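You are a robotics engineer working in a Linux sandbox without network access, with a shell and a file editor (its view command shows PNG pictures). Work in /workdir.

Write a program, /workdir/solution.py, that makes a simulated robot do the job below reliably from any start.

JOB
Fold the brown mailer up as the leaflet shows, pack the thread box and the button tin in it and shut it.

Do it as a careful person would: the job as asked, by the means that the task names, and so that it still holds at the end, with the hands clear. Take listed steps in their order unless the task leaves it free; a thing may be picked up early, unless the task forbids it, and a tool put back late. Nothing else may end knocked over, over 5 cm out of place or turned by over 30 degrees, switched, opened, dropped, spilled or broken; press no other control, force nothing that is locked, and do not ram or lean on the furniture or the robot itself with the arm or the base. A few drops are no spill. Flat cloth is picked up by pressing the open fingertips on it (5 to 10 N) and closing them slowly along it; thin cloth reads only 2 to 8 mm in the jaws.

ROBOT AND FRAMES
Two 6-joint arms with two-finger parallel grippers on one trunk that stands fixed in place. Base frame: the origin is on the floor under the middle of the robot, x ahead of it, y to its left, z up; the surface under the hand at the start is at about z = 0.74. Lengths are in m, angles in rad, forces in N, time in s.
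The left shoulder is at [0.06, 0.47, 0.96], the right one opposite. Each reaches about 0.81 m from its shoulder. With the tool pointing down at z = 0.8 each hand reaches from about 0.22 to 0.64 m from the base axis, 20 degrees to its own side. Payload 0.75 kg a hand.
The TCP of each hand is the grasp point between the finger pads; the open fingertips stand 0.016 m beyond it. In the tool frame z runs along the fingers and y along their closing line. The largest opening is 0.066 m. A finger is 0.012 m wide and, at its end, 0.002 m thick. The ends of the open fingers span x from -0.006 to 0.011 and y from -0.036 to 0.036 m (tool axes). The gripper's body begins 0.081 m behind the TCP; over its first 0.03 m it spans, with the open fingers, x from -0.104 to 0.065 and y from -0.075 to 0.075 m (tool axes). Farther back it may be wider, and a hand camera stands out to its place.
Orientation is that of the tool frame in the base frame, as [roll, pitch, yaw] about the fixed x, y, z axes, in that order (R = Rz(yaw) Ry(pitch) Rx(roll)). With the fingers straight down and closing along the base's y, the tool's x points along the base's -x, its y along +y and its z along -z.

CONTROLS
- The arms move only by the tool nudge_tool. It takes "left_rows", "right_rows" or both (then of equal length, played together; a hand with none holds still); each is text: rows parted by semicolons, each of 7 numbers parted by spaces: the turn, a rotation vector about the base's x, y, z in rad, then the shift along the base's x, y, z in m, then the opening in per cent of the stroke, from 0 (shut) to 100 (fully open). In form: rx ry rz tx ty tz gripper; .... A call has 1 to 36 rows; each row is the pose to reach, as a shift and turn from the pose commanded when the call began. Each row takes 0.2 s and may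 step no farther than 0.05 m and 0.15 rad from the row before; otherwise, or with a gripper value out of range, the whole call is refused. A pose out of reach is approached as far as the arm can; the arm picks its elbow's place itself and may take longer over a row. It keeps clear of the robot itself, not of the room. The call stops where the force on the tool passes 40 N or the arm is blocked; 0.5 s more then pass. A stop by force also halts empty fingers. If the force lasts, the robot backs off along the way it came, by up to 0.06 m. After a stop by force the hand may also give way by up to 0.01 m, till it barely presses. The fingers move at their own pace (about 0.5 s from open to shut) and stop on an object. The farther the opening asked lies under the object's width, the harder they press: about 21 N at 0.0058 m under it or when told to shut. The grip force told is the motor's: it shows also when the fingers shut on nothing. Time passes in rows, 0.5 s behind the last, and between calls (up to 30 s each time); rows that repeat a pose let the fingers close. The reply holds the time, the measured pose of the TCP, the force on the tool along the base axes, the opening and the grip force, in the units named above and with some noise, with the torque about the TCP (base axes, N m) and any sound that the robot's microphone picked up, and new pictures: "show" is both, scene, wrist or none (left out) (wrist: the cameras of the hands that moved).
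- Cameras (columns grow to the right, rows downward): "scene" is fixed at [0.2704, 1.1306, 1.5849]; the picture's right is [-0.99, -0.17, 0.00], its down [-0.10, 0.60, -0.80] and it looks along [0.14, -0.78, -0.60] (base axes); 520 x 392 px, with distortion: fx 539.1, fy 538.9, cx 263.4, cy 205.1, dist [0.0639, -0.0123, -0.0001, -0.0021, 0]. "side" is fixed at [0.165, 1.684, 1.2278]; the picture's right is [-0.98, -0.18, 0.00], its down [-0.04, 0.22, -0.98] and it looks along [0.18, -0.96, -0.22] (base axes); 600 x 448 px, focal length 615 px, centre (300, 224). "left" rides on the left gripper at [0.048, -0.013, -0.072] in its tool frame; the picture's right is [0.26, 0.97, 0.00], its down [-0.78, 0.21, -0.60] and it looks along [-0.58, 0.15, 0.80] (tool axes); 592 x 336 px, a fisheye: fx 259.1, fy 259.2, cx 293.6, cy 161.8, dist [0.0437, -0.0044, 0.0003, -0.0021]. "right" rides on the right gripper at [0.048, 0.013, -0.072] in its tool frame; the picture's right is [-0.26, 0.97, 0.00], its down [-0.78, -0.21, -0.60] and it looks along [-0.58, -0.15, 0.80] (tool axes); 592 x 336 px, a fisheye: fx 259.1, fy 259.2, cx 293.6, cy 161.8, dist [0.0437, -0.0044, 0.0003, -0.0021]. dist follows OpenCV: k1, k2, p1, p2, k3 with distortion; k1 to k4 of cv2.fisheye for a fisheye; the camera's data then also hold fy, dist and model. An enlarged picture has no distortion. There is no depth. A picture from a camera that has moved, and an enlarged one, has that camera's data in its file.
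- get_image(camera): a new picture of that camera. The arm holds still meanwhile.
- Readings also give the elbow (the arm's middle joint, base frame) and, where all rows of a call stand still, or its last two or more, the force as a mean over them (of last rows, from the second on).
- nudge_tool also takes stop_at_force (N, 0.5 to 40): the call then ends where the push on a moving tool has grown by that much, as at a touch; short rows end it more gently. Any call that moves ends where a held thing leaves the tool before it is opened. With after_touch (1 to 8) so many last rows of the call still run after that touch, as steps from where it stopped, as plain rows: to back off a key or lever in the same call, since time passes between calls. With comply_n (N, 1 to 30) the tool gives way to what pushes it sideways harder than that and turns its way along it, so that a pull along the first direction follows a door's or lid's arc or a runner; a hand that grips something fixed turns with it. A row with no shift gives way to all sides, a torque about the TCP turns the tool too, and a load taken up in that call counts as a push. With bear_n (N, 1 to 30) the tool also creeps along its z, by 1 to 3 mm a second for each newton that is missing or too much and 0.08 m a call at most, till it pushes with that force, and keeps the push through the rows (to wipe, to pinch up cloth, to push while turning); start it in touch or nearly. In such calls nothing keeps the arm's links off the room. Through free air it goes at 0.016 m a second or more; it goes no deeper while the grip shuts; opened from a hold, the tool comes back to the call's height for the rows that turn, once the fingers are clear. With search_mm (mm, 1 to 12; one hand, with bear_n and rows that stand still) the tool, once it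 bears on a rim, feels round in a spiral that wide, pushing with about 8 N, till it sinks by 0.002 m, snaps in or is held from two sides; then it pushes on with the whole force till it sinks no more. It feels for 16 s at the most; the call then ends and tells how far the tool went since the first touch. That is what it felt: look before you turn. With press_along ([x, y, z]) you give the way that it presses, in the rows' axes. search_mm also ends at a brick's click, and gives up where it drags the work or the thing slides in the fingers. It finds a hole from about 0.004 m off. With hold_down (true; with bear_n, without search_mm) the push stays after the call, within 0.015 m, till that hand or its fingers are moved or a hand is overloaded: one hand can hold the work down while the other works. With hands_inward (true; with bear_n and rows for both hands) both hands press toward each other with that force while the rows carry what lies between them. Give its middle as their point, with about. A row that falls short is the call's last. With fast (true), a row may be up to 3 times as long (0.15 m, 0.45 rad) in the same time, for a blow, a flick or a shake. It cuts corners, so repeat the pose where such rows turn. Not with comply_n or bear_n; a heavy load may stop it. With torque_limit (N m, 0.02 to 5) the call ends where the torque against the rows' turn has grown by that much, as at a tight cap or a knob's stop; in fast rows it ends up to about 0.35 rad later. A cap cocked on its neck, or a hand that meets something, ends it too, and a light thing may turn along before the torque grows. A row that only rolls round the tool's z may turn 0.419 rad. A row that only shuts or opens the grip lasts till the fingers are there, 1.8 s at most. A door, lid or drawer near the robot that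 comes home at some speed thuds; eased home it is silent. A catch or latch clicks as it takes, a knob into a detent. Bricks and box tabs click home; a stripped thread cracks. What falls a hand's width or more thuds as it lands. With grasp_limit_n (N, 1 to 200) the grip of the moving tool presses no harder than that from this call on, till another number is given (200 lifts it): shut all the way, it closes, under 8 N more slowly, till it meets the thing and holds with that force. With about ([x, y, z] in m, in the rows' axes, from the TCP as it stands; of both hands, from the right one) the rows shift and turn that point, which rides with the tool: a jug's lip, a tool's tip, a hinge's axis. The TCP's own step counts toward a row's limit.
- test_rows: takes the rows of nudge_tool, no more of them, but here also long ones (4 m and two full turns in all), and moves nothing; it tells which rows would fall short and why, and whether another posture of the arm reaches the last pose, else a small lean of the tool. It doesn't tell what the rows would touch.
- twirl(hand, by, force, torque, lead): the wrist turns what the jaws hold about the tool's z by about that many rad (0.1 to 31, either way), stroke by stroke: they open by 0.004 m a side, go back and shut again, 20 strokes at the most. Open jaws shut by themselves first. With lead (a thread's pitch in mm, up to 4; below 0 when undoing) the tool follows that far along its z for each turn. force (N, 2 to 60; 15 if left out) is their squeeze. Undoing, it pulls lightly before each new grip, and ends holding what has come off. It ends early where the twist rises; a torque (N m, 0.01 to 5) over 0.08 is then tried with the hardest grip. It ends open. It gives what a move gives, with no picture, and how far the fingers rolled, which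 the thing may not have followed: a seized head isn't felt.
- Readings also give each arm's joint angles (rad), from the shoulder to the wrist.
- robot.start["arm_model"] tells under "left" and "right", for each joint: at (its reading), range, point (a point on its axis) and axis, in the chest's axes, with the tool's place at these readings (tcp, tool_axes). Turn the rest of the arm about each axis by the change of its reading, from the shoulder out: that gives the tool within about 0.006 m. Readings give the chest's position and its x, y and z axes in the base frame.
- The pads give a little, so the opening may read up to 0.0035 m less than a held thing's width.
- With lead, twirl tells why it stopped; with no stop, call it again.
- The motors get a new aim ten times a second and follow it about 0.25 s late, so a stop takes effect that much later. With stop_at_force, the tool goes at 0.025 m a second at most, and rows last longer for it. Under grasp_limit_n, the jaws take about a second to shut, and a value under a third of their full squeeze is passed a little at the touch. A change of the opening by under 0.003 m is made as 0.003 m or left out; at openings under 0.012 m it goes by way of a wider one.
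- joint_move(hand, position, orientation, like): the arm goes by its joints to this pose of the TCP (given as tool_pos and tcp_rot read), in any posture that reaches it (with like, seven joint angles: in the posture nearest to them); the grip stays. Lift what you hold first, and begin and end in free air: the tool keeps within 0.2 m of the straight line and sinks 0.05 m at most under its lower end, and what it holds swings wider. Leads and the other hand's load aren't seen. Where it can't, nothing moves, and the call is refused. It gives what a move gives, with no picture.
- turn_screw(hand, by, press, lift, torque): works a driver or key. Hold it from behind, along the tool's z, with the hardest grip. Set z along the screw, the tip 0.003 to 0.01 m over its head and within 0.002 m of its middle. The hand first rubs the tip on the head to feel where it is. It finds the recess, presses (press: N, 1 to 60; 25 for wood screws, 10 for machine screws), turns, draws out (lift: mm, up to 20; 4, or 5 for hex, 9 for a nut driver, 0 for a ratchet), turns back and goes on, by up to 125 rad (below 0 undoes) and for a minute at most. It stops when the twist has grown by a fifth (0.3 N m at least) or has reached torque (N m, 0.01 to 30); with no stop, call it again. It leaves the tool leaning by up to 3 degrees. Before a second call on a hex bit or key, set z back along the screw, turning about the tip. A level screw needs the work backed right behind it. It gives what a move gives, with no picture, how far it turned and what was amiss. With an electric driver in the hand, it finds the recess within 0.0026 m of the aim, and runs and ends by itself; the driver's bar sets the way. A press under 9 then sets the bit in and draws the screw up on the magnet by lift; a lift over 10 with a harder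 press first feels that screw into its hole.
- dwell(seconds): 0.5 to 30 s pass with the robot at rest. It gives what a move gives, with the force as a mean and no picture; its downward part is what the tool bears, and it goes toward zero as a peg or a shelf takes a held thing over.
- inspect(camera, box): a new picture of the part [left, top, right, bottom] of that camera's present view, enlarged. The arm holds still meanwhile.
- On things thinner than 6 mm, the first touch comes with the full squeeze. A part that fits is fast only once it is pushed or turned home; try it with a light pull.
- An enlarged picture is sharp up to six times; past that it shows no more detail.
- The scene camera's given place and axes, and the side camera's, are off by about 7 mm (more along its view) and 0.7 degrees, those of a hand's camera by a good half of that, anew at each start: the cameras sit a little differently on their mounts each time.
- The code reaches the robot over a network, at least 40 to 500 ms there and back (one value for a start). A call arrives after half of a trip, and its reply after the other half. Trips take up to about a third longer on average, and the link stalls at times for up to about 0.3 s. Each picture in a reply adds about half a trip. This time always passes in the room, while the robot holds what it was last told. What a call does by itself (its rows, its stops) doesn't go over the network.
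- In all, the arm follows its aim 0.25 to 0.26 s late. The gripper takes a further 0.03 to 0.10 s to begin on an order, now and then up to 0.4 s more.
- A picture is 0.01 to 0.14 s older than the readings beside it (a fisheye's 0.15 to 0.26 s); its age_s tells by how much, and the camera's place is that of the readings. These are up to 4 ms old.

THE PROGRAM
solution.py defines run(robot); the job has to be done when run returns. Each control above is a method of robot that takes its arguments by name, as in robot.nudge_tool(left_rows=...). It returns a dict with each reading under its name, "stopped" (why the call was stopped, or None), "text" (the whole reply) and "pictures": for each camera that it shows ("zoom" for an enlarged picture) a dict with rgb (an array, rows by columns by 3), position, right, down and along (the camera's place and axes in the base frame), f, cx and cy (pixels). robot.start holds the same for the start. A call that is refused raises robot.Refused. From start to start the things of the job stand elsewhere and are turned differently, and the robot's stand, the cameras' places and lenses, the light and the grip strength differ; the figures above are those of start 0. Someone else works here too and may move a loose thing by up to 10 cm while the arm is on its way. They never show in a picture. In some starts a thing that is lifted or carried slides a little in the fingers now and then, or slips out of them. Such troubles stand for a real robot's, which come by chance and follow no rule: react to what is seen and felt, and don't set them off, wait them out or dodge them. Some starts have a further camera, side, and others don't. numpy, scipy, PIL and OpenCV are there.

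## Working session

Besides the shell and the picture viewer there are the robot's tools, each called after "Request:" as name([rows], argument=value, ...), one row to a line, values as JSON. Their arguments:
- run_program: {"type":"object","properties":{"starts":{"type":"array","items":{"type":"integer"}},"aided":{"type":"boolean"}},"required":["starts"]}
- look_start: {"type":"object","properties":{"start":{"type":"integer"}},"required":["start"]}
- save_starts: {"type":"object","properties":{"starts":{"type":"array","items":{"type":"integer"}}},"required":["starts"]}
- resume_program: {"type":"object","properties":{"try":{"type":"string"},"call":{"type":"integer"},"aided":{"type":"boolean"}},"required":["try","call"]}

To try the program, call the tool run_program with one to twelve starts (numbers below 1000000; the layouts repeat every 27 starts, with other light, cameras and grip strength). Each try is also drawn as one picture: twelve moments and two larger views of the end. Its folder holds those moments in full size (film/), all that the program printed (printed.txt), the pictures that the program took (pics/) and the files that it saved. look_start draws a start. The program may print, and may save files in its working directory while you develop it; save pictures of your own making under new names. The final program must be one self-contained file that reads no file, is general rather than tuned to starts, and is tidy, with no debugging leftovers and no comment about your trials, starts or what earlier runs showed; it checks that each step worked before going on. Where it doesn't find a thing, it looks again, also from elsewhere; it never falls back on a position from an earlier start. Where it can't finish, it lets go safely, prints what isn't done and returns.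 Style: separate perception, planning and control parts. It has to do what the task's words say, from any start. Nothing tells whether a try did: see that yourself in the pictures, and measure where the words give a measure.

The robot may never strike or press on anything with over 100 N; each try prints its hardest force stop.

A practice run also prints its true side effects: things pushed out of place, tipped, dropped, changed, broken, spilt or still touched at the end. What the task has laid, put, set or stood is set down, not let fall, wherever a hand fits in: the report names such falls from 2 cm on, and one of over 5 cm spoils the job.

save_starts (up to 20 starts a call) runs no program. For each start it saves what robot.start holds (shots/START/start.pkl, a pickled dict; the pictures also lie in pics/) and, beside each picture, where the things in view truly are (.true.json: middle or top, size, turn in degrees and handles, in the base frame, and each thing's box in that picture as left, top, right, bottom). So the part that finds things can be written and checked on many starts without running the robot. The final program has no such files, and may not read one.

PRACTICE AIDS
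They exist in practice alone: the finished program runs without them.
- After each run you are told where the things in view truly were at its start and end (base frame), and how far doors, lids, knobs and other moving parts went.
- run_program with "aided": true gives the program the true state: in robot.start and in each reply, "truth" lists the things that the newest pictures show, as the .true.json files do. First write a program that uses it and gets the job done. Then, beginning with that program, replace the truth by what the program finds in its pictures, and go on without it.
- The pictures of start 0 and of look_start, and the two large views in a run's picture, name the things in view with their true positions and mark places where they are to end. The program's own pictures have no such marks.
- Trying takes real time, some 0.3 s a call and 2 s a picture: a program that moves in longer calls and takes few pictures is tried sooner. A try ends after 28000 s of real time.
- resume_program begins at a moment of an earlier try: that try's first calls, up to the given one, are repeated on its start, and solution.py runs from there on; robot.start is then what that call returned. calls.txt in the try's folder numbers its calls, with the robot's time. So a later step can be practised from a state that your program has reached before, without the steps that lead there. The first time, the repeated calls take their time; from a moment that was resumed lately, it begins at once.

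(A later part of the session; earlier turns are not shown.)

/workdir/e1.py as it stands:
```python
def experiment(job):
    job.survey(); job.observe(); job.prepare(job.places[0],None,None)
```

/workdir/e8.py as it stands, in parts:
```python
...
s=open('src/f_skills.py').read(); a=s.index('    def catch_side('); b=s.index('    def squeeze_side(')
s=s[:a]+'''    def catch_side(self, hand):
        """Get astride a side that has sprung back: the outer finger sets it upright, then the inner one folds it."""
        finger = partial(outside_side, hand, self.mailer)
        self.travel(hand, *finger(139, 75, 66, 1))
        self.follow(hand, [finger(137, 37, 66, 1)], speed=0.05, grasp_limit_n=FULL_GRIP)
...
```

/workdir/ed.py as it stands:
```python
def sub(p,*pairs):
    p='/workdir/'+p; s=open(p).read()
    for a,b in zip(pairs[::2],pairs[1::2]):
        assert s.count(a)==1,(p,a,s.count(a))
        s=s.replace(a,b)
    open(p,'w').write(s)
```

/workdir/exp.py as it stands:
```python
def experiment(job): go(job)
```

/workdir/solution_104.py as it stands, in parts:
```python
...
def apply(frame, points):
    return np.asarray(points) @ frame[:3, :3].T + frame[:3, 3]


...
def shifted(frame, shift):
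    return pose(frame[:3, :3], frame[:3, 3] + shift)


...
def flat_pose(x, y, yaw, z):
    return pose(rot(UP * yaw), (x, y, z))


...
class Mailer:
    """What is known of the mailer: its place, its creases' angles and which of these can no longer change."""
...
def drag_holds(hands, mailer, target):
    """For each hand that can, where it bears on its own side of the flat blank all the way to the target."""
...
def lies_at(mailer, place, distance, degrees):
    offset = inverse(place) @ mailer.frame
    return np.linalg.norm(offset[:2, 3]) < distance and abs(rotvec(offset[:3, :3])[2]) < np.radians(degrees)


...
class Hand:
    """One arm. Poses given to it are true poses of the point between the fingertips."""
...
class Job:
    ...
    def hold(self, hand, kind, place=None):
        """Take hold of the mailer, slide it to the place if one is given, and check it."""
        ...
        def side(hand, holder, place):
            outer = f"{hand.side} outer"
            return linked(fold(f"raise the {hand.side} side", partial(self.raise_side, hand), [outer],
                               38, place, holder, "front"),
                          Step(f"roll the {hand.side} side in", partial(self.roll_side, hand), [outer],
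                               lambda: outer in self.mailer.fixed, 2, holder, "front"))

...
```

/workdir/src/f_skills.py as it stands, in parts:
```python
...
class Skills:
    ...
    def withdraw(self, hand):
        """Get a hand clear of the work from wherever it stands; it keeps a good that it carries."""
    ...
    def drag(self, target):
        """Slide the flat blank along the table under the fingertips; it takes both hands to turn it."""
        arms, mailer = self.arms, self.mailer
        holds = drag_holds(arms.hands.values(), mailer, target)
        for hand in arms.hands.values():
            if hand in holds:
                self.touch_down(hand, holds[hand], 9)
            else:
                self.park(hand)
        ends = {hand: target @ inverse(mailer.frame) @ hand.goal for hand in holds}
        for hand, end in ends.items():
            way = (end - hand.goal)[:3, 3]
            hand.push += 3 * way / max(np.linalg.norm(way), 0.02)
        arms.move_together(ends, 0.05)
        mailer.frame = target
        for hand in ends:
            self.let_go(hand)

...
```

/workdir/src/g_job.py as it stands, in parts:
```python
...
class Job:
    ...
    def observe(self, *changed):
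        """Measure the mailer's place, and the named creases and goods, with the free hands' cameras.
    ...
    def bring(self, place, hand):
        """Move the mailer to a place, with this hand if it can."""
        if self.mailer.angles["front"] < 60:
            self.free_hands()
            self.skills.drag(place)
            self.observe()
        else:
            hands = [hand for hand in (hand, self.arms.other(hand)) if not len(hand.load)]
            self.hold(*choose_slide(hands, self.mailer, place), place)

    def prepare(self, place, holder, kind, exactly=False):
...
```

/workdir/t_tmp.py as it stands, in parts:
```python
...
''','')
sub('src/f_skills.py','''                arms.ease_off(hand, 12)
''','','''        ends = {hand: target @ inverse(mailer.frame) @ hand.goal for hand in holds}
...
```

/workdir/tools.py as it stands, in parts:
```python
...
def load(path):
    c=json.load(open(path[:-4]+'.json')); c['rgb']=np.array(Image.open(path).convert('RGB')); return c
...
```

```bash
cd /workdir && tail -75 src/g_job.py; grep -n "def work_places" -A16 src/d_planning.py; ls shots/10; cat build.py | head -40
```

```text
        def pack(good):
            return Step(f"pack the {good.name}", partial(self.pack, good), [good.name], lambda: self.is_packed(good), 2)

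        def flap(name, act, least, holder):  # the flaps of a lid that is half way down have gone in
            return Step(f"fold the {name} in", act, [name], lambda: stands(name, least) or stands("lid", 35),
                        2, holder, "side")

        *flaps, shut = linked(flap("left wing", partial(self.fold_wing, left), 82, right),
                              flap("tuck", partial(skills.fold_tuck, right), 45, left),
                              flap("right wing", partial(self.fold_wing, right), 82, left),
                              fold("shut the lid", self.shut_lid, ["lid", "tuck"], 66, 2))
        return [
            *linked(fold("prise the front wall up", partial(skills.prise_front, left), ["front"], 10, 0, right, "flat"),
                    fold("fold the front wall", partial(skills.fold_front, left), ["front"], 66, 0, right, "flat")),
            *linked(fold("lift the back wall", self.lift_back, ["back", "left wing"], 28, 1, right, "front"),
                    fold("fold the back wall", partial(skills.fold_back, left), ["back", "lid"], 72, 1, right, "flat")),
            ear(left, "back", right),
            ear(left, "front", right),
            ear(right, "back", left),
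            ear(right, "front", left),
            *side(right, left, 1),
            *side(left, right, 2),
            *linked(pack(box), Step(f"make room for the {tin.name}", partial(skills.push_left, right), [box.name],
                                    lambda: 33 < self.place_in_mailer(box)[1] < 66, 2)),
            pack(tin),
            *flaps,
            *linked(shut, Step("press the lid home", self.press_lid, ["lid", "tuck"],
                               lambda: stands("lid", 84) and stands("tuck", 74))),  # a flap left outside stands off
        ]

    def carry_out(self, step):
        """Try a step till it is seen to be done."""
        trouble = "it did not hold"
        for attempt in range(4):
            if step.done():
                return
            try:
                for earlier in step.needs if attempt else ():
                    self.carry_out(earlier)
                if step.place is not None:
                    self.prepare(self.places[step.place], step.holder, step.hold_kind, attempt > 0)
                step.act()
                self.observe(*step.changed)
            except Failure as failure:
                trouble = failure
            else:
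                if step.done():
                    return
            self.recover([name for each in (step, *step.needs) for name in each.changed])
        if not step.done():
            raise Failure(trouble)

    def clear_hands(self):
        """Set down what is carried, let go and get the hands clear."""
        self.withdraw()
        for hand in self.arms.hands.values():
            with suppress(Failure):
                if len(hand.load):
                    self.skills.put_back(hand)
                self.skills.park(hand)


def run(robot):
    job = Job(robot)
    steps = job.steps()
    try:
        job.survey()
        job.observe()
        while steps:
            job.carry_out(steps[0])
            steps.pop(0)
        print("The mailer is folded, packed and shut.")
    except Exception as trouble:  # whatever went wrong, the hands have to let go
        print(f"Stopped: {trouble}. Not done: {'; '.join(step.purpose for step in steps)}.")
    job.clear_hands()
172:def work_places(table_edge, z):
173-    """Where the mailer is to lie for prising up its front wall, for the work on its flat sides and for
174-    the rest: clear of the platform, the table's edge and the tray, and within both hands' reach."""
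175-    first, second, third = np.maximum([0.378, 0.372, 0.355], table_edge + np.array([0.13, 0.06, 0.06]))
176-    return [flat_pose(x, y, 0, z) for x, y in ((first, 0.215), (second, 0.215), (third, 0.095 - (third - 0.355) / 2))]
177-
178-
179-def lies_at(mailer, place, distance, degrees):
180-    offset = inverse(place) @ mailer.frame
181-    return np.linalg.norm(offset[:2, 3]) < distance and abs(rotvec(offset[:3, :3])[2]) < np.radians(degrees)
182-
183-
184-def behind_back_wall(angle, radius, v, gap):
185-    """A point in mm behind the back wall or the lid, when these stand at that angle."""
186-    sine, cosine = np.sin(np.radians(angle)), np.cos(np.radians(angle))
187-    return 51.5 + radius * cosine + gap * sine, v, radius * sine - gap * cosine
188-
pics
start.pkl
import sys,glob,zlib,base64,pickle
# build.py final | build.py exp.py [checkpoint.pkl] [-t (truth in place of perception)]
true='-t' in sys.argv; a=[x for x in sys.argv if x!='-t']
src='\n\n\n'.join(open(f).read().strip('\n') for f in sorted(glob.glob('src/*.py')))+'\n'
if a[1]!='final':
    st=''
    if len(a)>2:
        b=open(a[2],'rb').read(); st=base64.b64encode(zlib.compress(b)).decode(); print('resume at call',pickle.loads(b)[0])
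    src+='\nTRUE=%r\nSTATE=%r\n'%(true,st)+open('dev.py').read()+open(a[1]).read()
compile(src,'solution.py','exec')
open('solution.py','w').write(src.rstrip()+'\n')
```

```bash
cd /workdir && cat > t_dead.py <<'E'
import pickle,sys,numpy as np
import solution_104 as S
st=pickle.load(open('shots/10/start.pkl','rb'))
hands=[S.Hand(s,st) for s in S.SIDES]
z=0.741
T=S.flat_pose(0.378,0.215,0,z)
def sim(x,y,yaw,policy):
    f=S.flat_pose(x,y,np.radians(yaw),z)
    for n in range(3):
        m=S.Mailer(f)
        if S.lies_at(m,T,0.02,8): return str(n)
        try: h=S.drag_holds(hands,m,T)
        except S.Failure: return 'X'
        if len(h)==2: return str(n+1)
        (hand,hold),=h.items()
        if policy:
            t=S.shifted(f,(T-f)[:3,3])
            try: h=S.drag_holds([hand],m,t)
            except S.Failure: return 'x'
            f=t
        else:
            p=np.array([*hold[0],0])*1e-3
            f=S.shifted(f,S.apply(T,p)-S.apply(f,p))
    return 'D'
for yaw in (-40,-30,-20,20,30,40):
    rows=[]
    for y in (0.1,0.2,0.3):
        rows.append(' / '.join(''.join(sim(x,y,yaw,p) for x in (0.2,0.25,0.3,0.35,0.4,0.45,0.5)) for p in (0,1)))
    print(yaw,' | '.join(rows),flush=True)
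E
time timeout 550 python3 t_dead.py; python3 - <<'E'
import json,glob
for d in sorted(glob.glob('/workdir/shots/*'),key=lambda s:int(s.split('/')[-1])):
    fs=glob.glob(d+'/pics/*scene.true.json')
    if not fs: continue
    t=json.load(open(fs[0])); t=t if isinstance(t,list) else t.get('things',t)
    for e in t:
        if isinstance(e,dict) and e.get('name')=='brown mailer':
            print(d.split('/')[-1],[round(v*1000) for v in e.get('middle')[:2]],round([v for k,v in e.items() if 'turn' in k][0]+90),end='; ')
E
```

```text
-40 DDDD111 / 2222111 | DDDD111 / 2222111 | DDDD111 / 2222111
-30 DDD1111 / 2221111 | DDD1111 / 2221111 | DDD1111 / 2221111
-20 2221111 / 2221111 | 2221111 / 2221111 | 2221111 / 2221111
20 2111111 / 2111111 | 2111111 / 2111111 | 2111222 / 2111222
30 2111111 / 2111111 | 211111D / 2111112 | 211DDDD / 2112222
40 211111D / x11111D | 2111DDD / x111DDD | 21DDDDD / x1DDDDD
real	0m22.924s
user	0m22.970s
sys	0m0.068s
Traceback (most recent call last):
  File "<stdin>", line 8, in <module>
TypeError: 'NoneType' object is not subscriptable
```

```bash
cd /workdir && python3 - <<'E'
import json,glob,pickle,numpy as np
import solution_104 as S
seen={}
for d in sorted(glob.glob('/workdir/shots/*'),key=lambda s:int(s.split('/')[-1])):
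    n=int(d.split('/')[-1])%27
    if n in seen: continue
    for f in glob.glob(d+'/pics/*.true.json'):
        t=json.load(open(f)); t=t if isinstance(t,list) else t.get('things',t)
        for e in t:
            if isinstance(e,dict) and e.get('name')=='brown mailer' and n not in seen:
                p=e.get('middle') or [v for k,v in e.items() if 'mid' in k][0]
                yaw=[v for k,v in e.items() if 'turn' in k][0]+90
                st=pickle.load(open(d+'/start.pkl','rb')); hands=[S.Hand(s,st) for s in S.SIDES]
                m=S.Mailer(S.flat_pose(p[0],p[1],np.radians(yaw),0.741)); T=S.flat_pose(0.378,0.215,0,0.741)
                h=S.drag_holds(hands,m,T)
                seen[n]=1; print(n,[round(v*1000) for v in p[:2]],round(yaw),''.join(k.side[0] for k in h),end='; ')
E
```

```text
Traceback (most recent call last):
  File "<stdin>", line 11, in <module>
IndexError: list index out of range
```

```bash
cd /workdir && python3 -c "
import json,glob
t=json.load(open(glob.glob('shots/10/pics/*scene.true.json')[0])); print(str(t)[:500])"
```

```text
{'time_s': 0.0, 'things': [{'name': 'brown mailer', 'centre': [0.298, 0.212, 0.741], 'size': [0.176, 0.103, 0.003], 'yaw': -72.0, 'tilt': 0, 'foot_top_z': [0.74, 0.743], 'box': [190, 188, 245, 252]}, {'name': 'thread box', 'centre': [0.484, -0.131, 0.753], 'size': [0.08, 0.046, 0.018], 'yaw': -102.0, 'tilt': 0, 'foot_top_z': [0.744, 0.762], 'box': [342, 289, 373, 328]}, {'name': 'brown mailer inside', 'top': [0.301, 0.214, 0.743], 'size': [0.132, 0.076], 'yaw': -72.0}, {'name': 'button tin', 'ce
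```

```bash
cd /workdir && python3 - <<'E'
import json,glob,pickle,numpy as np
import solution_104 as S
seen={}
for d in sorted(glob.glob('/workdir/shots/*'),key=lambda s:int(s.split('/')[-1])):
    n=int(d.split('/')[-1])%27
    for f in glob.glob(d+'/pics/*.true.json'):
        for e in json.load(open(f))['things']:
            if e['name']=='brown mailer' and n not in seen:
                p=e['centre']; yaw=e['yaw']+90
                st=pickle.load(open(d+'/start.pkl','rb')); hands=[S.Hand(s,st) for s in S.SIDES]
                m=S.Mailer(S.flat_pose(p[0],p[1],np.radians(yaw),0.741)); T=S.flat_pose(0.378,0.215,0,0.741)
                h=S.drag_holds(hands,m,T)
                seen[n]=1; print(n,[round(v*1000) for v in p[:2]],round(yaw),''.join(k.side[0] for k in h),end='; ')
E
```

```text
0 [354, 161] 19 lr; 1 [313, 189] 4 lr; 2 [368, 34] -14 lr; 3 [373, 159] 5 lr; 4 [240, 123] -21 l; 5 [300, 77] 12 lr; 6 [298, 63] -15 lr; 7 [328, 250] 11 lr; 8 [404, 170] 5 lr; 9 [309, 93] -17 lr; 10 [298, 212] 18 lr; 11 [342, 87] 14 lr; 12 [401, 162] 15 lr; 13 [349, 144] 21 lr; 14 [296, 182] 18 lr; 15 [375, 49] -12 lr; 16 [349, 145] -26 lr; 17 [356, -11] 9 lr; 18 [372, 97] 14 lr; 19 [311, 51] -8 lr; 20 [335, 95] 10 lr; 21 [354, 165] -6 lr; 22 [286, 148] -4 lr; 23 [250, 172] -12 l; 24 [353, 152] 19 lr; 25 [310, 174] 6 lr; 26 [393, 46] 18 lr; 
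```

```bash
cd /workdir && for d in runs/*_start*; do n=${d##*start}; if [ $((n%27)) = 4 -o $((n%27)) = 23 ] && [ -f $d/say.txt ]; then echo -n "$d: "; awk '/prise_front/{exit} /^ O/{match($0,/\([^)]*\)/); printf "%s ", substr($0,RSTART,RLENGTH)}' $d/say.txt | cut -c1-130; echo; fi; done | grep "(" | tail -22
```

```text
runs/064_start50: (251 169 y-13) (355 213 y-6) (353 210 y-6) (356 208 y-7) (359 207 y-8) (358 207 y-8) (352 212 y1) (349 205 y-0) (352 206 y-0) (350
runs/065_start50: (335 203 y5) (355 214 y2) (352 214 y2) (351 212 y2) 
runs/066_start50: (336 203 y5) (353 213 y2) (351 215 y2) (348 212 y2) (352 207 y2) 
runs/068_start4: (240 124 y-20) (333 210 y-16) (350 216 y-13) (350 217 y-13) (355 228 y-13) (354 228 y-13) (354 228 y-13) (352 229 y-13) (356 224 y
runs/069_start4: (241 124 y-20) (323 211 y-12) (344 215 y-5) (340 212 y-5) 
runs/072_start4: (241 124 y-20) (337 220 y-16) (370 217 y-5) (367 216 y-5) (369 215 y-5) (372 214 y-6) (373 211 y-7) (370 215 y1) (367 207 y-1) (37
runs/076_start131: (251 168 y-13) (358 218 y-12) (370 212 y-4) (371 208 y-4) (370 208 y-4) (371 206 y-4) (370 209 y-5) (369 209 y1) (370 203 y0) (368
runs/086_start266: (249 170 y-13) (260 173 y-13) (357 219 y-8) (369 213 y-3) (367 209 y-2) (369 208 y-2) (370 207 y-3) (369 209 y-4) (370 211 y2) (37
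runs/087_start328: (240 123 y-20) (338 219 y-17) (372 216 y-3) (367 214 y-3) (368 213 y-3) (373 212 y-4) (374 212 y-4) (368 214 y1) (365 202 y-0) (36
runs/088_start544: (240 124 y-20) (341 217 y-17) (371 218 y-3) (366 215 y-3) (367 215 y-3) (369 214 y-4) (371 214 y-4) (372 212 y1) (372 207 y-0) (37
runs/088_start563: (250 168 y-13) (352 222 y-14) (366 215 y-6) (365 210 y-6) (364 208 y-6) (365 207 y-7) (363 208 y-7) (370 209 y2) (369 202 y1) (368
runs/095_start544: (371 213 y-4) (370 213 y1) (331 188 y23) (324 190 y21) (324 189 y21) (362 213 y2) (361 212 y2) (362 213 y2) (364 219 y0) (361 215 
runs/102_start617: (250 169 y-13) (348 221 y-14) (367 218 y-5) (364 214 y-5) (367 212 y-5) (366 212 y-5) (366 214 y-6) (366 213 y1) (372 203 y-1) (37
runs/106_start266: (247 170 y-13) (255 171 y-13) (260 173 y-13) (340 221 y-13) (367 216 y-4) (364 212 y-3) (367 211 y-3) 
runs/107_start266: (249 171 y-13) (251 169 y-13) (291 213 y-23) (335 232 y-20) (369 219 y-6) 
runs/108_start266: (249 171 y-13) (328 213 y-16) (372 221 y-6) 
runs/109_start266: (249 171 y-13) (327 208 y-12) (371 219 y-3) 
```

```bash
cd /workdir && grep -n "^class Stopped" -A2 src/*.py && python3 - <<'E'
from ed import sub
sub('src/f_skills.py', '''        holds = drag_holds(arms.hands.values(), mailer, target)
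        for hand in arms.hands.values():
''', '''        holds = drag_holds(arms.hands.values(), mailer, target)
        if len(holds) == 1:  # only bring its middle there, so that the other hand reaches it next
            target = shifted(mailer.frame, (target - mailer.frame)[:3, 3])
            holds = drag_holds(holds, mailer, target)
        for hand in arms.hands.values():
''')
sub('src/g_job.py', '''            self.skills.drag(place)
            self.observe()
''', '''            try:
                self.skills.drag(place)
            except Stopped:  # the force can leap as a tightly folded arm sets off
                self.withdraw()
            self.observe()
''')
E
python3 build.py e1.py; sed -n 71,92p src/f_skills.py
```

```text
src/a_geometry.py:25:class Stopped(Failure):
src/a_geometry.py-26-    """A move ended before its last row."""
src/a_geometry.py-27-
    def let_go(self, hand):
        """Stop bearing down, open the fingers if they hold anything, and draw back."""
        arms = self.arms
        hand.push = np.zeros(3)
        if hand.width > 0.6 * MM:
            arms.play({hand: [hand.aim]})
            arms.set_grip(hand, max(hand.width + 4 * MM, 0.026))
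        if hand.goal[2, 3] < TABLE_Z + 15 * MM:
            arms.move(hand, shifted(hand.goal, 15 * MM * UP), speed=0.04)
        arms.move(hand, drawn_back(hand.goal, 0.055))

    def withdraw(self, hand):
        """Get a hand clear of the work from wherever it stands; it keeps a good that it carries."""
        try:
            if len(hand.load):
                self.arms.move(hand, shifted(hand.goal, 0.05 * UP), speed=0.05)
            elif hand.goal[2, 3] < TABLE_Z + 0.2:
                self.let_go(hand)
                self.arms.move(hand, drawn_back(hand.goal, 0.04))  # out from under a wing too
        except Failure:
            self.arms.anchor(hand)
```

Request:
run_program(starts=[901,328,544,617,266], aided=true)

```text
start 901: the program ran to its end; ended at 164 s after 108 calls; force stops 2, the hardest at 56 N; side effects: none; picture: runs/110_start901/film.png
truly, at the start (base frame, m): brown mailer middle [0.298, 0.212, 0.741], turned -72.0 degrees; thread box middle [0.484, -0.131, 0.753], turned -102.0 degrees; brown mailer inside top [0.301, 0.214, 0.743], turned -72.0 degrees; button tin middle [0.4, -0.12, 0.752], turned -88.0 degrees; goods tray middle [0.445, -0.126, 0.746], turned -98.0 degrees; brown mailer lid middle [0.45, 0.263, 0.741], turned to -0.0 degrees (shut 90.0, open 0.0); brown mailer left lid wing middle [0.419, 0.356, 0.741], turned to 0.0 degrees (shut 90.0, open 0.0); brown mailer right inner wall middle [0.355, 0.039, 0.741], turned to -0.0 degrees (shut 90.0, open 0.0); brown mailer tuck flap middle [0.522, 0.287, 0.741], turned to -0.0 degrees (shut 90.0, open 0.0); brown mailer back wall middle [0.375, 0.238, 0.741], turned to -0.0 degrees (shut 90.0, open 0.0); brown mailer left back ear middle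 [0.339, 0.339, 0.741], turned to 0.0 degrees (shut 90.0, open 0.0); brown mailer right wall top middle [0.345, 0.069, 0.741], turned to -0.0 degrees (shut 90.0, open 0.0); brown mailer right lid wing middle [0.481, 0.17, 0.741], turned to 0.0 degrees (shut 90.0, open 0.0); brown mailer right outer wall middle [0.335, 0.1, 0.741], turned to -0.0 degrees (shut 90.0, open 0.0); brown mailer right front ear middle [0.256, 0.085, 0.741], turned to -0.0 degrees (shut 90.0, open 0.0); brown mailer left outer wall middle [0.261, 0.324, 0.741], turned to -0.0 degrees (shut 90.0, open 0.0)
truly, at the end (base frame, m): brown mailer middle [0.371, 0.214, 0.742], turned -88.0 degrees; thread box middle [0.484, -0.131, 0.753], turned -102.0 degrees; brown mailer inside top [0.375, 0.214, 0.743], turned -88.0 degrees; button tin middle [0.4, -0.12, 0.752], turned -88.0 degrees; brown mailer right wall top middle [0.375, 0.064, 0.742], turned to 0.3 degrees (shut 90.0, open 0.0); brown mailer right outer wall middle [0.374, 0.096, 0.742], turned to -0.0 degrees (shut 90.0, open 0.0); brown mailer right inner wall middle [0.376, 0.032, 0.742], turned to -0.0 degrees (shut 90.0, open 0.0); brown mailer right back ear middle [0.453, 0.109, 0.742], turned to 0.0 degrees (shut 90.0, open 0.0); brown mailer left wall top middle [0.366, 0.365, 0.742], turned to 0.7 degrees (shut 90.0, open 0.0); brown mailer left outer wall middle [0.367, 0.332, 0.742], turned to 0.0 degrees (shut 90.0, open 0.0); brown mailer left inner wall middle [0.365, 0.397, 0.742], turned to 0.0 degrees (shut 90.0, open 0.0); brown mailer left back ear middle [0.447, 0.324, 0.742], turned to 0.2 degrees (shut 90.0, open 0.0); brown mailer right front ear middle [0.294, 0.105, 0.742], turned to 0.0 degrees (shut 90.0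, open 0.0); brown mailer left front ear middle [0.288, 0.319, 0.742], turned to 0.0 degrees (shut 90.0, open 0.0); brown mailer right lid wing middle [0.534, 0.121, 0.742], turned to 0.0 degrees (shut 90.0, open 0.0); brown mailer left lid wing middle [0.528, 0.317, 0.742], turned to 0.0 degrees (shut 90.0, open 0.0)
truly, parts that move: brown mailer lid turns from 90 (shut) to 0 (open) degrees: -0 at the start, -0 to -0 on the way, 0 at the end; brown mailer left lid wing turns from 90 (shut) to 0 (open) degrees: 0 at the start, 0 to 0 on the way, 0 at the end; brown mailer right inner wall turns from 90 (shut) to 0 (open) degrees: -0 at the start, -0 to -0 on the way, -0 at the end; brown mailer tuck flap turns from 90 (shut) to 0 (open) degrees: -0 at the start, -0 to -0 on the way, -0 at the end; brown mailer back wall turns from 90 (shut) to 0 (open) degrees: -0 at the start, -0 to -0 on the way, -0 at the end; brown mailer left back ear turns from 90 (shut) to 0 (open) degrees: 0 at the start, 0 to 0.2 on the way, 0.2 at the end; brown mailer right wall top turns from 90 (shut) to 0 (open) degrees: -0 at the start, -0 to 0.3 on the way, 0.3 at the end; brown mailer right lid wing turns from 90 (shut) to 0 (open) degrees: 0 at the start, 0 to 0 on the way, 0 at the end
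step 0 DONE

start 328: the program ran to its end; ended at 143 s after 75 calls; force stops 0; side effects: none; picture: runs/110_start328/film.png
truly, at the start (base frame, m): brown mailer middle [0.24, 0.123, 0.741], turned -111.0 degrees; thread box middle [0.361, -0.181, 0.753], turned -95.0 degrees; brown mailer inside top [0.244, 0.122, 0.743], turned -111.0 degrees; button tin middle [0.276, -0.179, 0.752], turned -81.0 degrees; goods tray middle [0.321, -0.18, 0.746], turned -91.0 degrees; brown mailer right lid wing middle [0.356, -0.025, 0.741], turned to 0.0 degrees (shut 90.0, open 0.0); brown mailer right back ear middle [0.277, -0.005, 0.741], turned to 0.0 degrees (shut 90.0, open 0.0); brown mailer back wall middle [0.316, 0.095, 0.741], turned to -0.0 degrees (shut 90.0, open 0.0); brown mailer left back ear middle [0.352, 0.196, 0.741], turned to 0.0 degrees (shut 90.0, open 0.0); brown mailer lid middle [0.39, 0.067, 0.741], turned to -0.0 degrees (shut 90.0, open 0.0); brown mailer left lid wing middle [0.425, 0.159, 0.741], turned to 0.0 degrees (shut 90.0, open 0.0); brown mailer right inner wall middle [0.176, -0.048, 0.741], turned to -0.0 degrees (shut 90.0, open 0.0); brown mailer right wall top middle [0.187, -0.018, 0.741], turned to -0.0 degrees (shut 90.0, open 0.0); brown mailer left outer wall middle [0.281, 0.234, 0.741], turned to -0.0 degrees (shut 90.0, open 0.0); brown mailer right outer wall middle [0.199, 0.013, 0.741], turned to -0.0 degrees (shut 90.0, open 0.0); brown mailer left wall top middle [0.293, 0.264, 0.741], turned to -0.0 degrees (shut 90.0, open 0.0)
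truly, at the end (base frame, m): brown mailer middle [0.373, 0.218, 0.742], turned -94.0 degrees; thread box middle [0.361, -0.181, 0.753], turned -95.0 degrees; brown mailer inside top [0.377, 0.217, 0.743], turned -94.0 degrees; button tin middle [0.276, -0.179, 0.752], turned -81.0 degrees; brown mailer left wall top middle [0.384, 0.368, 0.742], turned to 0.3 degrees (shut 90.0, open 0.0); brown mailer left outer wall middle [0.381, 0.335, 0.742], turned to 0.0 degrees (shut 90.0, open 0.0); brown mailer right wall top middle [0.362, 0.067, 0.742], turned to 0.3 degrees (shut 90.0, open 0.0); brown mailer right outer wall middle [0.364, 0.1, 0.742], turned to -0.0 degrees (shut 90.0, open 0.0); brown mailer left inner wall middle [0.386, 0.4, 0.742], turned to -0.0 degrees (shut 90.0, open 0.0); brown mailer right inner wall middle [0.359, 0.035, 0.742], turned to 0.0 degrees (shut 90.0, open 0.0); brown mailer right back ear middle [0.444, 0.105, 0.742], turned to 0.0 degrees (shut 90.0, open 0.0); brown mailer left back ear middle [0.46, 0.319, 0.742], turned to 0.0 degrees (shut 90.0, open 0.0); brown mailer left front ear middle [0.301, 0.331, 0.742], turned to 0.0 degrees (shut 90.0, open 0.0); brown mailer right front ear middle [0.286, 0.116, 0.742], turned to 0.0 degrees (shut 90.0, open 0.0); brown mailer right lid wing middle [0.526, 0.108, 0.742], turned to 0.0 degrees (shut 90.0, open 0.0); brown mailer back wall middle [0.454, 0.212, 0.742], turned to 0.0 degrees (shut 90.0, open 0.0)
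truly, parts that move: brown mailer right lid wing turns from 90 (shut) to 0 (open) degrees: 0 at the start, 0 to 0 on the way, 0 at the end; brown mailer right back ear turns from 90 (shut) to 0 (open) degrees: 0 at the start, 0 to 0 on the way, 0 at the end; brown mailer back wall turns from 90 (shut) to 0 (open) degrees: -0 at the start, -0 to -0 on the way, 0 at the end; brown mailer left back ear turns from 90 (shut) to 0 (open) degrees: 0 at the start, 0 to 0 on the way, 0 at the end; brown mailer lid turns from 90 (shut) to 0 (open) degrees: -0 at the start, -0 to -0 on the way, 0 at the end; brown mailer left lid wing turns from 90 (shut) to 0 (open) degrees: 0 at the start, 0 to 0 on the way, 0 at the end; brown mailer right inner wall turns from 90 (shut) to 0 (open) degrees: -0 at the start, -0 to -0 on the way, 0 at the end; brown mailer right wall top turns from 90 (shut) to 0 (open) degrees: -0 at the start, -0 to 0.3 on the way, 0.3 at the end
step 0 DONE

start 544: the program ran to its end; ended at 149 s after 76 calls; force stops 0; side effects: none; picture: runs/110_start544/film.png
truly, at the start (base frame, m): brown mailer middle [0.24, 0.123, 0.741], turned -111.0 degrees; thread box middle [0.361, -0.181, 0.753], turned -95.0 degrees; brown mailer inside top [0.244, 0.122, 0.743], turned -111.0 degrees; button tin middle [0.276, -0.179, 0.752], turned -81.0 degrees; goods tray middle [0.321, -0.181, 0.746], turned -91.0 degrees; brown mailer left back ear middle [0.352, 0.196, 0.741], turned to 0.0 degrees (shut 90.0, open 0.0); brown mailer back wall middle [0.316, 0.095, 0.741], turned to -0.0 degrees (shut 90.0, open 0.0); brown mailer right lid wing middle [0.356, -0.025, 0.741], turned to 0.0 degrees (shut 90.0, open 0.0); brown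 mailer left outer wall middle [0.281, 0.234, 0.741], turned to -0.0 degrees (shut 90.0, open 0.0); brown mailer left lid wing middle [0.425, 0.159, 0.741], turned to 0.0 degrees (shut 90.0, open 0.0); brown mailer left wall top middle [0.293, 0.264, 0.741], turned to -0.0 degrees (shut 90.0, open 0.0); brown mailer lid middle [0.39, 0.067, 0.741], turned to -0.0 degrees (shut 90.0, open 0.0); brown mailer left inner wall middle [0.304, 0.294, 0.741], turned to -0.0 degrees (shut 90.0, open 0.0); brown mailer right back ear middle [0.277, -0.005, 0.741], turned to 0.0 degrees (shut 90.0, open 0.0); brown mailer left front ear middle [0.203, 0.252, 0.741], turned to -0.0 degrees (shut 90.0, open 0.0); brown mailer front wall middle [0.164, 0.151, 0.741], turned to 0.0 degrees (shut 90.0, open 0.0)
truly, at the end (base frame, m): brown mailer middle [0.372, 0.216, 0.742], turned -94.0 degrees; thread box middle [0.361, -0.181, 0.753], turned -95.0 degrees; brown mailer inside top [0.376, 0.215, 0.743], turned -94.0 degrees; button tin middle [0.276, -0.179, 0.752], turned -81.0 degrees; brown mailer left wall top middle [0.382, 0.366, 0.742], turned to 0.2 degrees (shut 90.0, open 0.0); brown mailer left outer wall middle [0.38, 0.333, 0.742], turned to 0.0 degrees (shut 90.0, open 0.0); brown mailer right wall top middle [0.363, 0.065, 0.742], turned to 0.3 degrees (shut 90.0, open 0.0); brown mailer right outer wall middle [0.365, 0.098, 0.741], turned to -0.0 degrees (shut 90.0, open 0.0); brown mailer left inner wall middle [0.384, 0.398, 0.742], turned to 0.0 degrees (shut 90.0, open 0.0); brown mailer right inner wall middle [0.361, 0.033, 0.742], turned to 0.0 degrees (shut 90.0, open 0.0); brown mailer right back ear middle [0.445, 0.103, 0.742], turned to 0.0 degrees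 (shut 90.0, open 0.0); brown mailer left back ear middle [0.459, 0.318, 0.742], turned to 0.0 degrees (shut 90.0, open 0.0); brown mailer left front ear middle [0.3, 0.328, 0.742], turned to 0.0 degrees (shut 90.0, open 0.0); brown mailer right front ear middle [0.286, 0.113, 0.742], turned to 0.0 degrees (shut 90.0, open 0.0); brown mailer right lid wing middle [0.526, 0.107, 0.742], turned to 0.0 degrees (shut 90.0, open 0.0); brown mailer back wall middle [0.453, 0.211, 0.741], turned to -0.0 degrees (shut 90.0, open 0.0)
truly, parts that move: brown mailer left back ear turns from 90 (shut) to 0 (open) degrees: 0 at the start, 0 to 0 on the way, 0 at the end; brown mailer back wall turns from 90 (shut) to 0 (open) degrees: -0 at the start, -0 to -0 on the way, -0 at the end; brown mailer right lid wing turns from 90 (shut) to 0 (open) degrees: 0 at the start, 0 to 0 on the way, 0 at the end; brown mailer left outer wall turns from 90 (shut) to 0 (open) degrees: -0 at the start, -0 to -0 on the way, 0 at the end; brown mailer left lid wing turns from 90 (shut) to 0 (open) degrees: 0 at the start, 0 to 0 on the way, 0 at the end; brown mailer left wall top turns from 90 (shut) to 0 (open) degrees: -0 at the start, -0 to 0.2 on the way, 0.2 at the end; brown mailer lid turns from 90 (shut) to 0 (open) degrees: -0 at the start, -0 to -0 on the way, 0 at the end; brown mailer left inner wall turns from 90 (shut) to 0 (open) degrees: -0 at the start, -0 to -0 on the way, 0 at the end
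step 0 DONE

start 617: the program ran to its end; ended at 128 s after 74 calls; force stops 0; side effects: none; picture: runs/110_start617/film.png
truly, at the start (base frame, m): brown mailer middle [0.25, 0.172, 0.741], turned -102.0 degrees; thread box middle [0.335, -0.087, 0.753], turned 9.0 degrees; brown mailer inside top [0.254, 0.171, 0.743], turned -102.0 degrees; button tin middle [0.354, -0.17, 0.752], turned 23.0 degrees; goods tray middle [0.344, -0.126, 0.746], turned 13.0 degrees; brown mailer right lid wing middle [0.387, 0.042, 0.741], turned to 0.0 degrees (shut 90.0, open 0.0); brown mailer right back ear middle [0.306, 0.05, 0.741], turned to 0.0 degrees (shut 90.0, open 0.0); brown mailer left back ear middle [0.351, 0.26, 0.741], turned to 0.0 degrees (shut 90.0, open 0.0); brown mailer back wall middle [0.33, 0.155, 0.741], turned to -0.0 degrees (shut 90.0, open 0.0); brown mailer right inner wall middle [0.212, -0.007, 0.741], turned to -0.0 degrees (shut 90.0, open 0.0); brown mailer left lid wing middle [0.428, 0.235, 0.741], turned to 0.0 degrees (shut 90.0, open 0.0); brown mailer lid middle [0.407, 0.138, 0.741], turned to -0.0 degrees (shut 90.0, open 0.0); brown mailer right wall top middle [0.219, 0.024, 0.741], turned to -0.0 degrees (shut 90.0, open 0.0); brown mailer left outer wall middle [0.275, 0.287, 0.741], turned to -0.0 degrees (shut 90.0, open 0.0); brown mailer right outer wall middle [0.226, 0.056, 0.741], turned to -0.0 degrees (shut 90.0, open 0.0); brown mailer left wall top middle [0.282, 0.319, 0.741], turned to -0.0 degrees (shut 90.0, open 0.0)
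truly, at the end (base frame, m): brown mailer middle [0.37, 0.224, 0.742], turned -93.0 degrees; thread box middle [0.335, -0.087, 0.753], turned 9.0 degrees; brown mailer inside top [0.374, 0.224, 0.743], turned -93.0 degrees; button tin middle [0.354, -0.17, 0.752], turned 23.0 degrees; brown mailer right wall top middle [0.362, 0.073, 0.742], turned to 0.3 degrees (shut 90.0, open 0.0); brown mailer right outer wall middle [0.364, 0.106, 0.742], turned to -0.0 degrees (shut 90.0, open 0.0); brown mailer right inner wall middle [0.36, 0.041, 0.742], turned to 0.0 degrees (shut 90.0, open 0.0); brown mailer right back ear middle [0.444, 0.113, 0.742], turned to 0.0 degrees (shut 90.0, open 0.0); brown mailer left wall top middle [0.377, 0.375, 0.742], turned to 0.3 degrees (shut 90.0, open 0.0); brown mailer left outer wall middle [0.376, 0.342, 0.742], turned to 0.0 degrees (shut 90.0, open 0.0); brown mailer left inner wall middle [0.379, 0.407, 0.742], turned to 0.0 degrees (shut 90.0, open 0.0); brown mailer left back ear middle [0.455, 0.327, 0.742], turned to 0.0 degrees (shut 90.0, open 0.0); brown mailer left front ear middle [0.296, 0.335, 0.742], turned to 0.1 degrees (shut 90.0, open 0.0); brown mailer right front ear middle [0.285, 0.121, 0.742], turned to 0.0 degrees (shut 90.0, open 0.0); brown mailer right lid wing middle [0.525, 0.117, 0.742], turned to 0.0 degrees (shut 90.0, open 0.0); brown mailer back wall middle [0.451, 0.22, 0.742], turned to -0.0 degrees (shut 90.0, open 0.0)
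truly, parts that move: brown mailer right lid wing turns from 90 (shut) to 0 (open) degrees: 0 at the start, 0 to 0 on the way, 0 at the end; brown mailer right back ear turns from 90 (shut) to 0 (open) degrees: 0 at the start, 0 to 0 on the way, 0 at the end; brown mailer left back ear turns from 90 (shut) to 0 (open) degrees: 0 at the start, 0 to 0 on the way, 0 at the end; brown mailer back wall turns from 90 (shut) to 0 (open) degrees: -0 at the start, -0 to -0 on the way, -0 at the end; brown mailer right inner wall turns from 90 (shut) to 0 (open) degrees: -0 at the start, -0 to -0 on the way, 0 at the end; brown mailer left lid wing turns from 90 (shut) to 0 (open) degrees: 0 at the start, 0 to 0 on the way, 0 at the end; brown mailer lid turns from 90 (shut) to 0 (open) degrees: -0 at the start, -0 to -0 on the way, 0 at the end; brown mailer right wall top turns from 90 (shut) to 0 (open) degrees: -0 at the start, -0 to 0.3 on the way, 0.3 at the end
step 0 DONE

start 266: the program ran to its end; ended at 128 s after 77 calls; force stops 0; side effects: none; picture: runs/110_start266/film.png
truly, at the start (base frame, m): brown mailer middle [0.25, 0.172, 0.741], turned -102.0 degrees; thread box middle [0.335, -0.087, 0.753], turned 9.0 degrees; brown mailer inside top [0.254, 0.171, 0.743], turned -102.0 degrees; button tin middle [0.354, -0.17, 0.752], turned 23.0 degrees; goods tray middle [0.344, -0.126, 0.746], turned 13.0 degrees; brown mailer left back ear middle [0.351, 0.26, 0.741], turned to 0.0 degrees (shut 90.0, open 0.0); brown mailer back wall middle [0.33, 0.155, 0.741], turned to -0.0 degrees (shut 90.0, open 0.0); brown mailer left lid wing middle [0.428, 0.235, 0.741], turned to 0.0 degrees (shut 90.0, open 0.0); brown mailer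 lid middle [0.407, 0.138, 0.741], turned to -0.0 degrees (shut 90.0, open 0.0); brown mailer right lid wing middle [0.387, 0.042, 0.741], turned to 0.0 degrees (shut 90.0, open 0.0); brown mailer right back ear middle [0.306, 0.05, 0.741], turned to 0.0 degrees (shut 90.0, open 0.0); brown mailer right inner wall middle [0.212, -0.007, 0.741], turned to -0.0 degrees (shut 90.0, open 0.0); brown mailer left outer wall middle [0.275, 0.287, 0.741], turned to -0.0 degrees (shut 90.0, open 0.0); brown mailer right wall top middle [0.219, 0.024, 0.741], turned to -0.0 degrees (shut 90.0, open 0.0); brown mailer left wall top middle [0.282, 0.319, 0.741], turned to -0.0 degrees (shut 90.0, open 0.0); brown mailer tuck flap middle [0.481, 0.123, 0.741], turned to -0.0 degrees (shut 90.0, open 0.0)
truly, at the end (base frame, m): brown mailer middle [0.373, 0.223, 0.742], turned -93.0 degrees; thread box middle [0.335, -0.087, 0.753], turned 9.0 degrees; brown mailer inside top [0.377, 0.223, 0.743], turned -93.0 degrees; button tin middle [0.354, -0.17, 0.752], turned 23.0 degrees; brown mailer right wall top middle [0.365, 0.073, 0.742], turned to 0.5 degrees (shut 90.0, open 0.0); brown mailer right outer wall middle [0.366, 0.105, 0.742], turned to -0.0 degrees (shut 90.0, open 0.0); brown mailer right inner wall middle [0.363, 0.041, 0.742], turned to 0.0 degrees (shut 90.0, open 0.0); brown mailer left wall top middle [0.381, 0.374, 0.742], turned to 0.4 degrees (shut 90.0, open 0.0); brown mailer left outer wall middle [0.379, 0.341, 0.742], turned to -0.0 degrees (shut 90.0, open 0.0); brown mailer right back ear middle [0.446, 0.112, 0.742], turned to 0.0 degrees (shut 90.0, open 0.0); brown mailer left inner wall middle [0.383, 0.406, 0.742], turned to 0.0 degrees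 (shut 90.0, open 0.0); brown mailer left back ear middle [0.458, 0.326, 0.742], turned to 0.0 degrees (shut 90.0, open 0.0); brown mailer left front ear middle [0.299, 0.335, 0.742], turned to 0.1 degrees (shut 90.0, open 0.0); brown mailer right front ear middle [0.287, 0.12, 0.742], turned to 0.0 degrees (shut 90.0, open 0.0); brown mailer right lid wing middle [0.528, 0.116, 0.742], turned to 0.0 degrees (shut 90.0, open 0.0); brown mailer back wall middle [0.454, 0.219, 0.742], turned to -0.0 degrees (shut 90.0, open 0.0)
truly, parts that move: brown mailer left back ear turns from 90 (shut) to 0 (open) degrees: 0 at the start, 0 to 0 on the way, 0 at the end; brown mailer back wall turns from 90 (shut) to 0 (open) degrees: -0 at the start, -0 to -0 on the way, -0 at the end; brown mailer left lid wing turns from 90 (shut) to 0 (open) degrees: 0 at the start, 0 to 0 on the way, 0 at the end; brown mailer lid turns from 90 (shut) to 0 (open) degrees: -0 at the start, -0 to -0 on the way, 0 at the end; brown mailer right lid wing turns from 90 (shut) to 0 (open) degrees: 0 at the start, 0 to 0 on the way, 0 at the end; brown mailer right back ear turns from 90 (shut) to 0 (open) degrees: 0 at the start, 0 to 0 on the way, 0 at the end; brown mailer right inner wall turns from 90 (shut) to 0 (open) degrees: -0 at the start, -0 to -0 on the way, 0 at the end; brown mailer left outer wall turns from 90 (shut) to 0 (open) degrees: -0 at the start, -0 to -0 on the way, -0 at the end
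step 0 DONE
```

```bash
cd /workdir && python3 lint.py; python3 build.py final && cp solution.py solution_111.py && rm -rf src_bak19 && cp -r src src_bak19 && diff solution_104.py solution.py; grep -nE "open\(|pickle|truth|TODO|debug" solution.py | head
```

```text
unused [('run', 2151), ('hold_flat', 1372), ('hold_floor', 1375), ('hold_front', 1378), ('hold_side', 1383), ('hold_ear', 1388)]
triple blank []
1427a1428,1430
>         if len(holds) == 1:  # only bring its middle there, so that the other hand reaches it next
>             target = shifted(mailer.frame, (target - mailer.frame)[:3, 3])
>             holds = drag_holds(holds, mailer, target)
1954c1957,1960
<             self.skills.drag(place)
---
>             try:
>                 self.skills.drag(place)
>             except Stopped:  # the force can leap as a tightly folded arm sets off
>                 self.withdraw()
```

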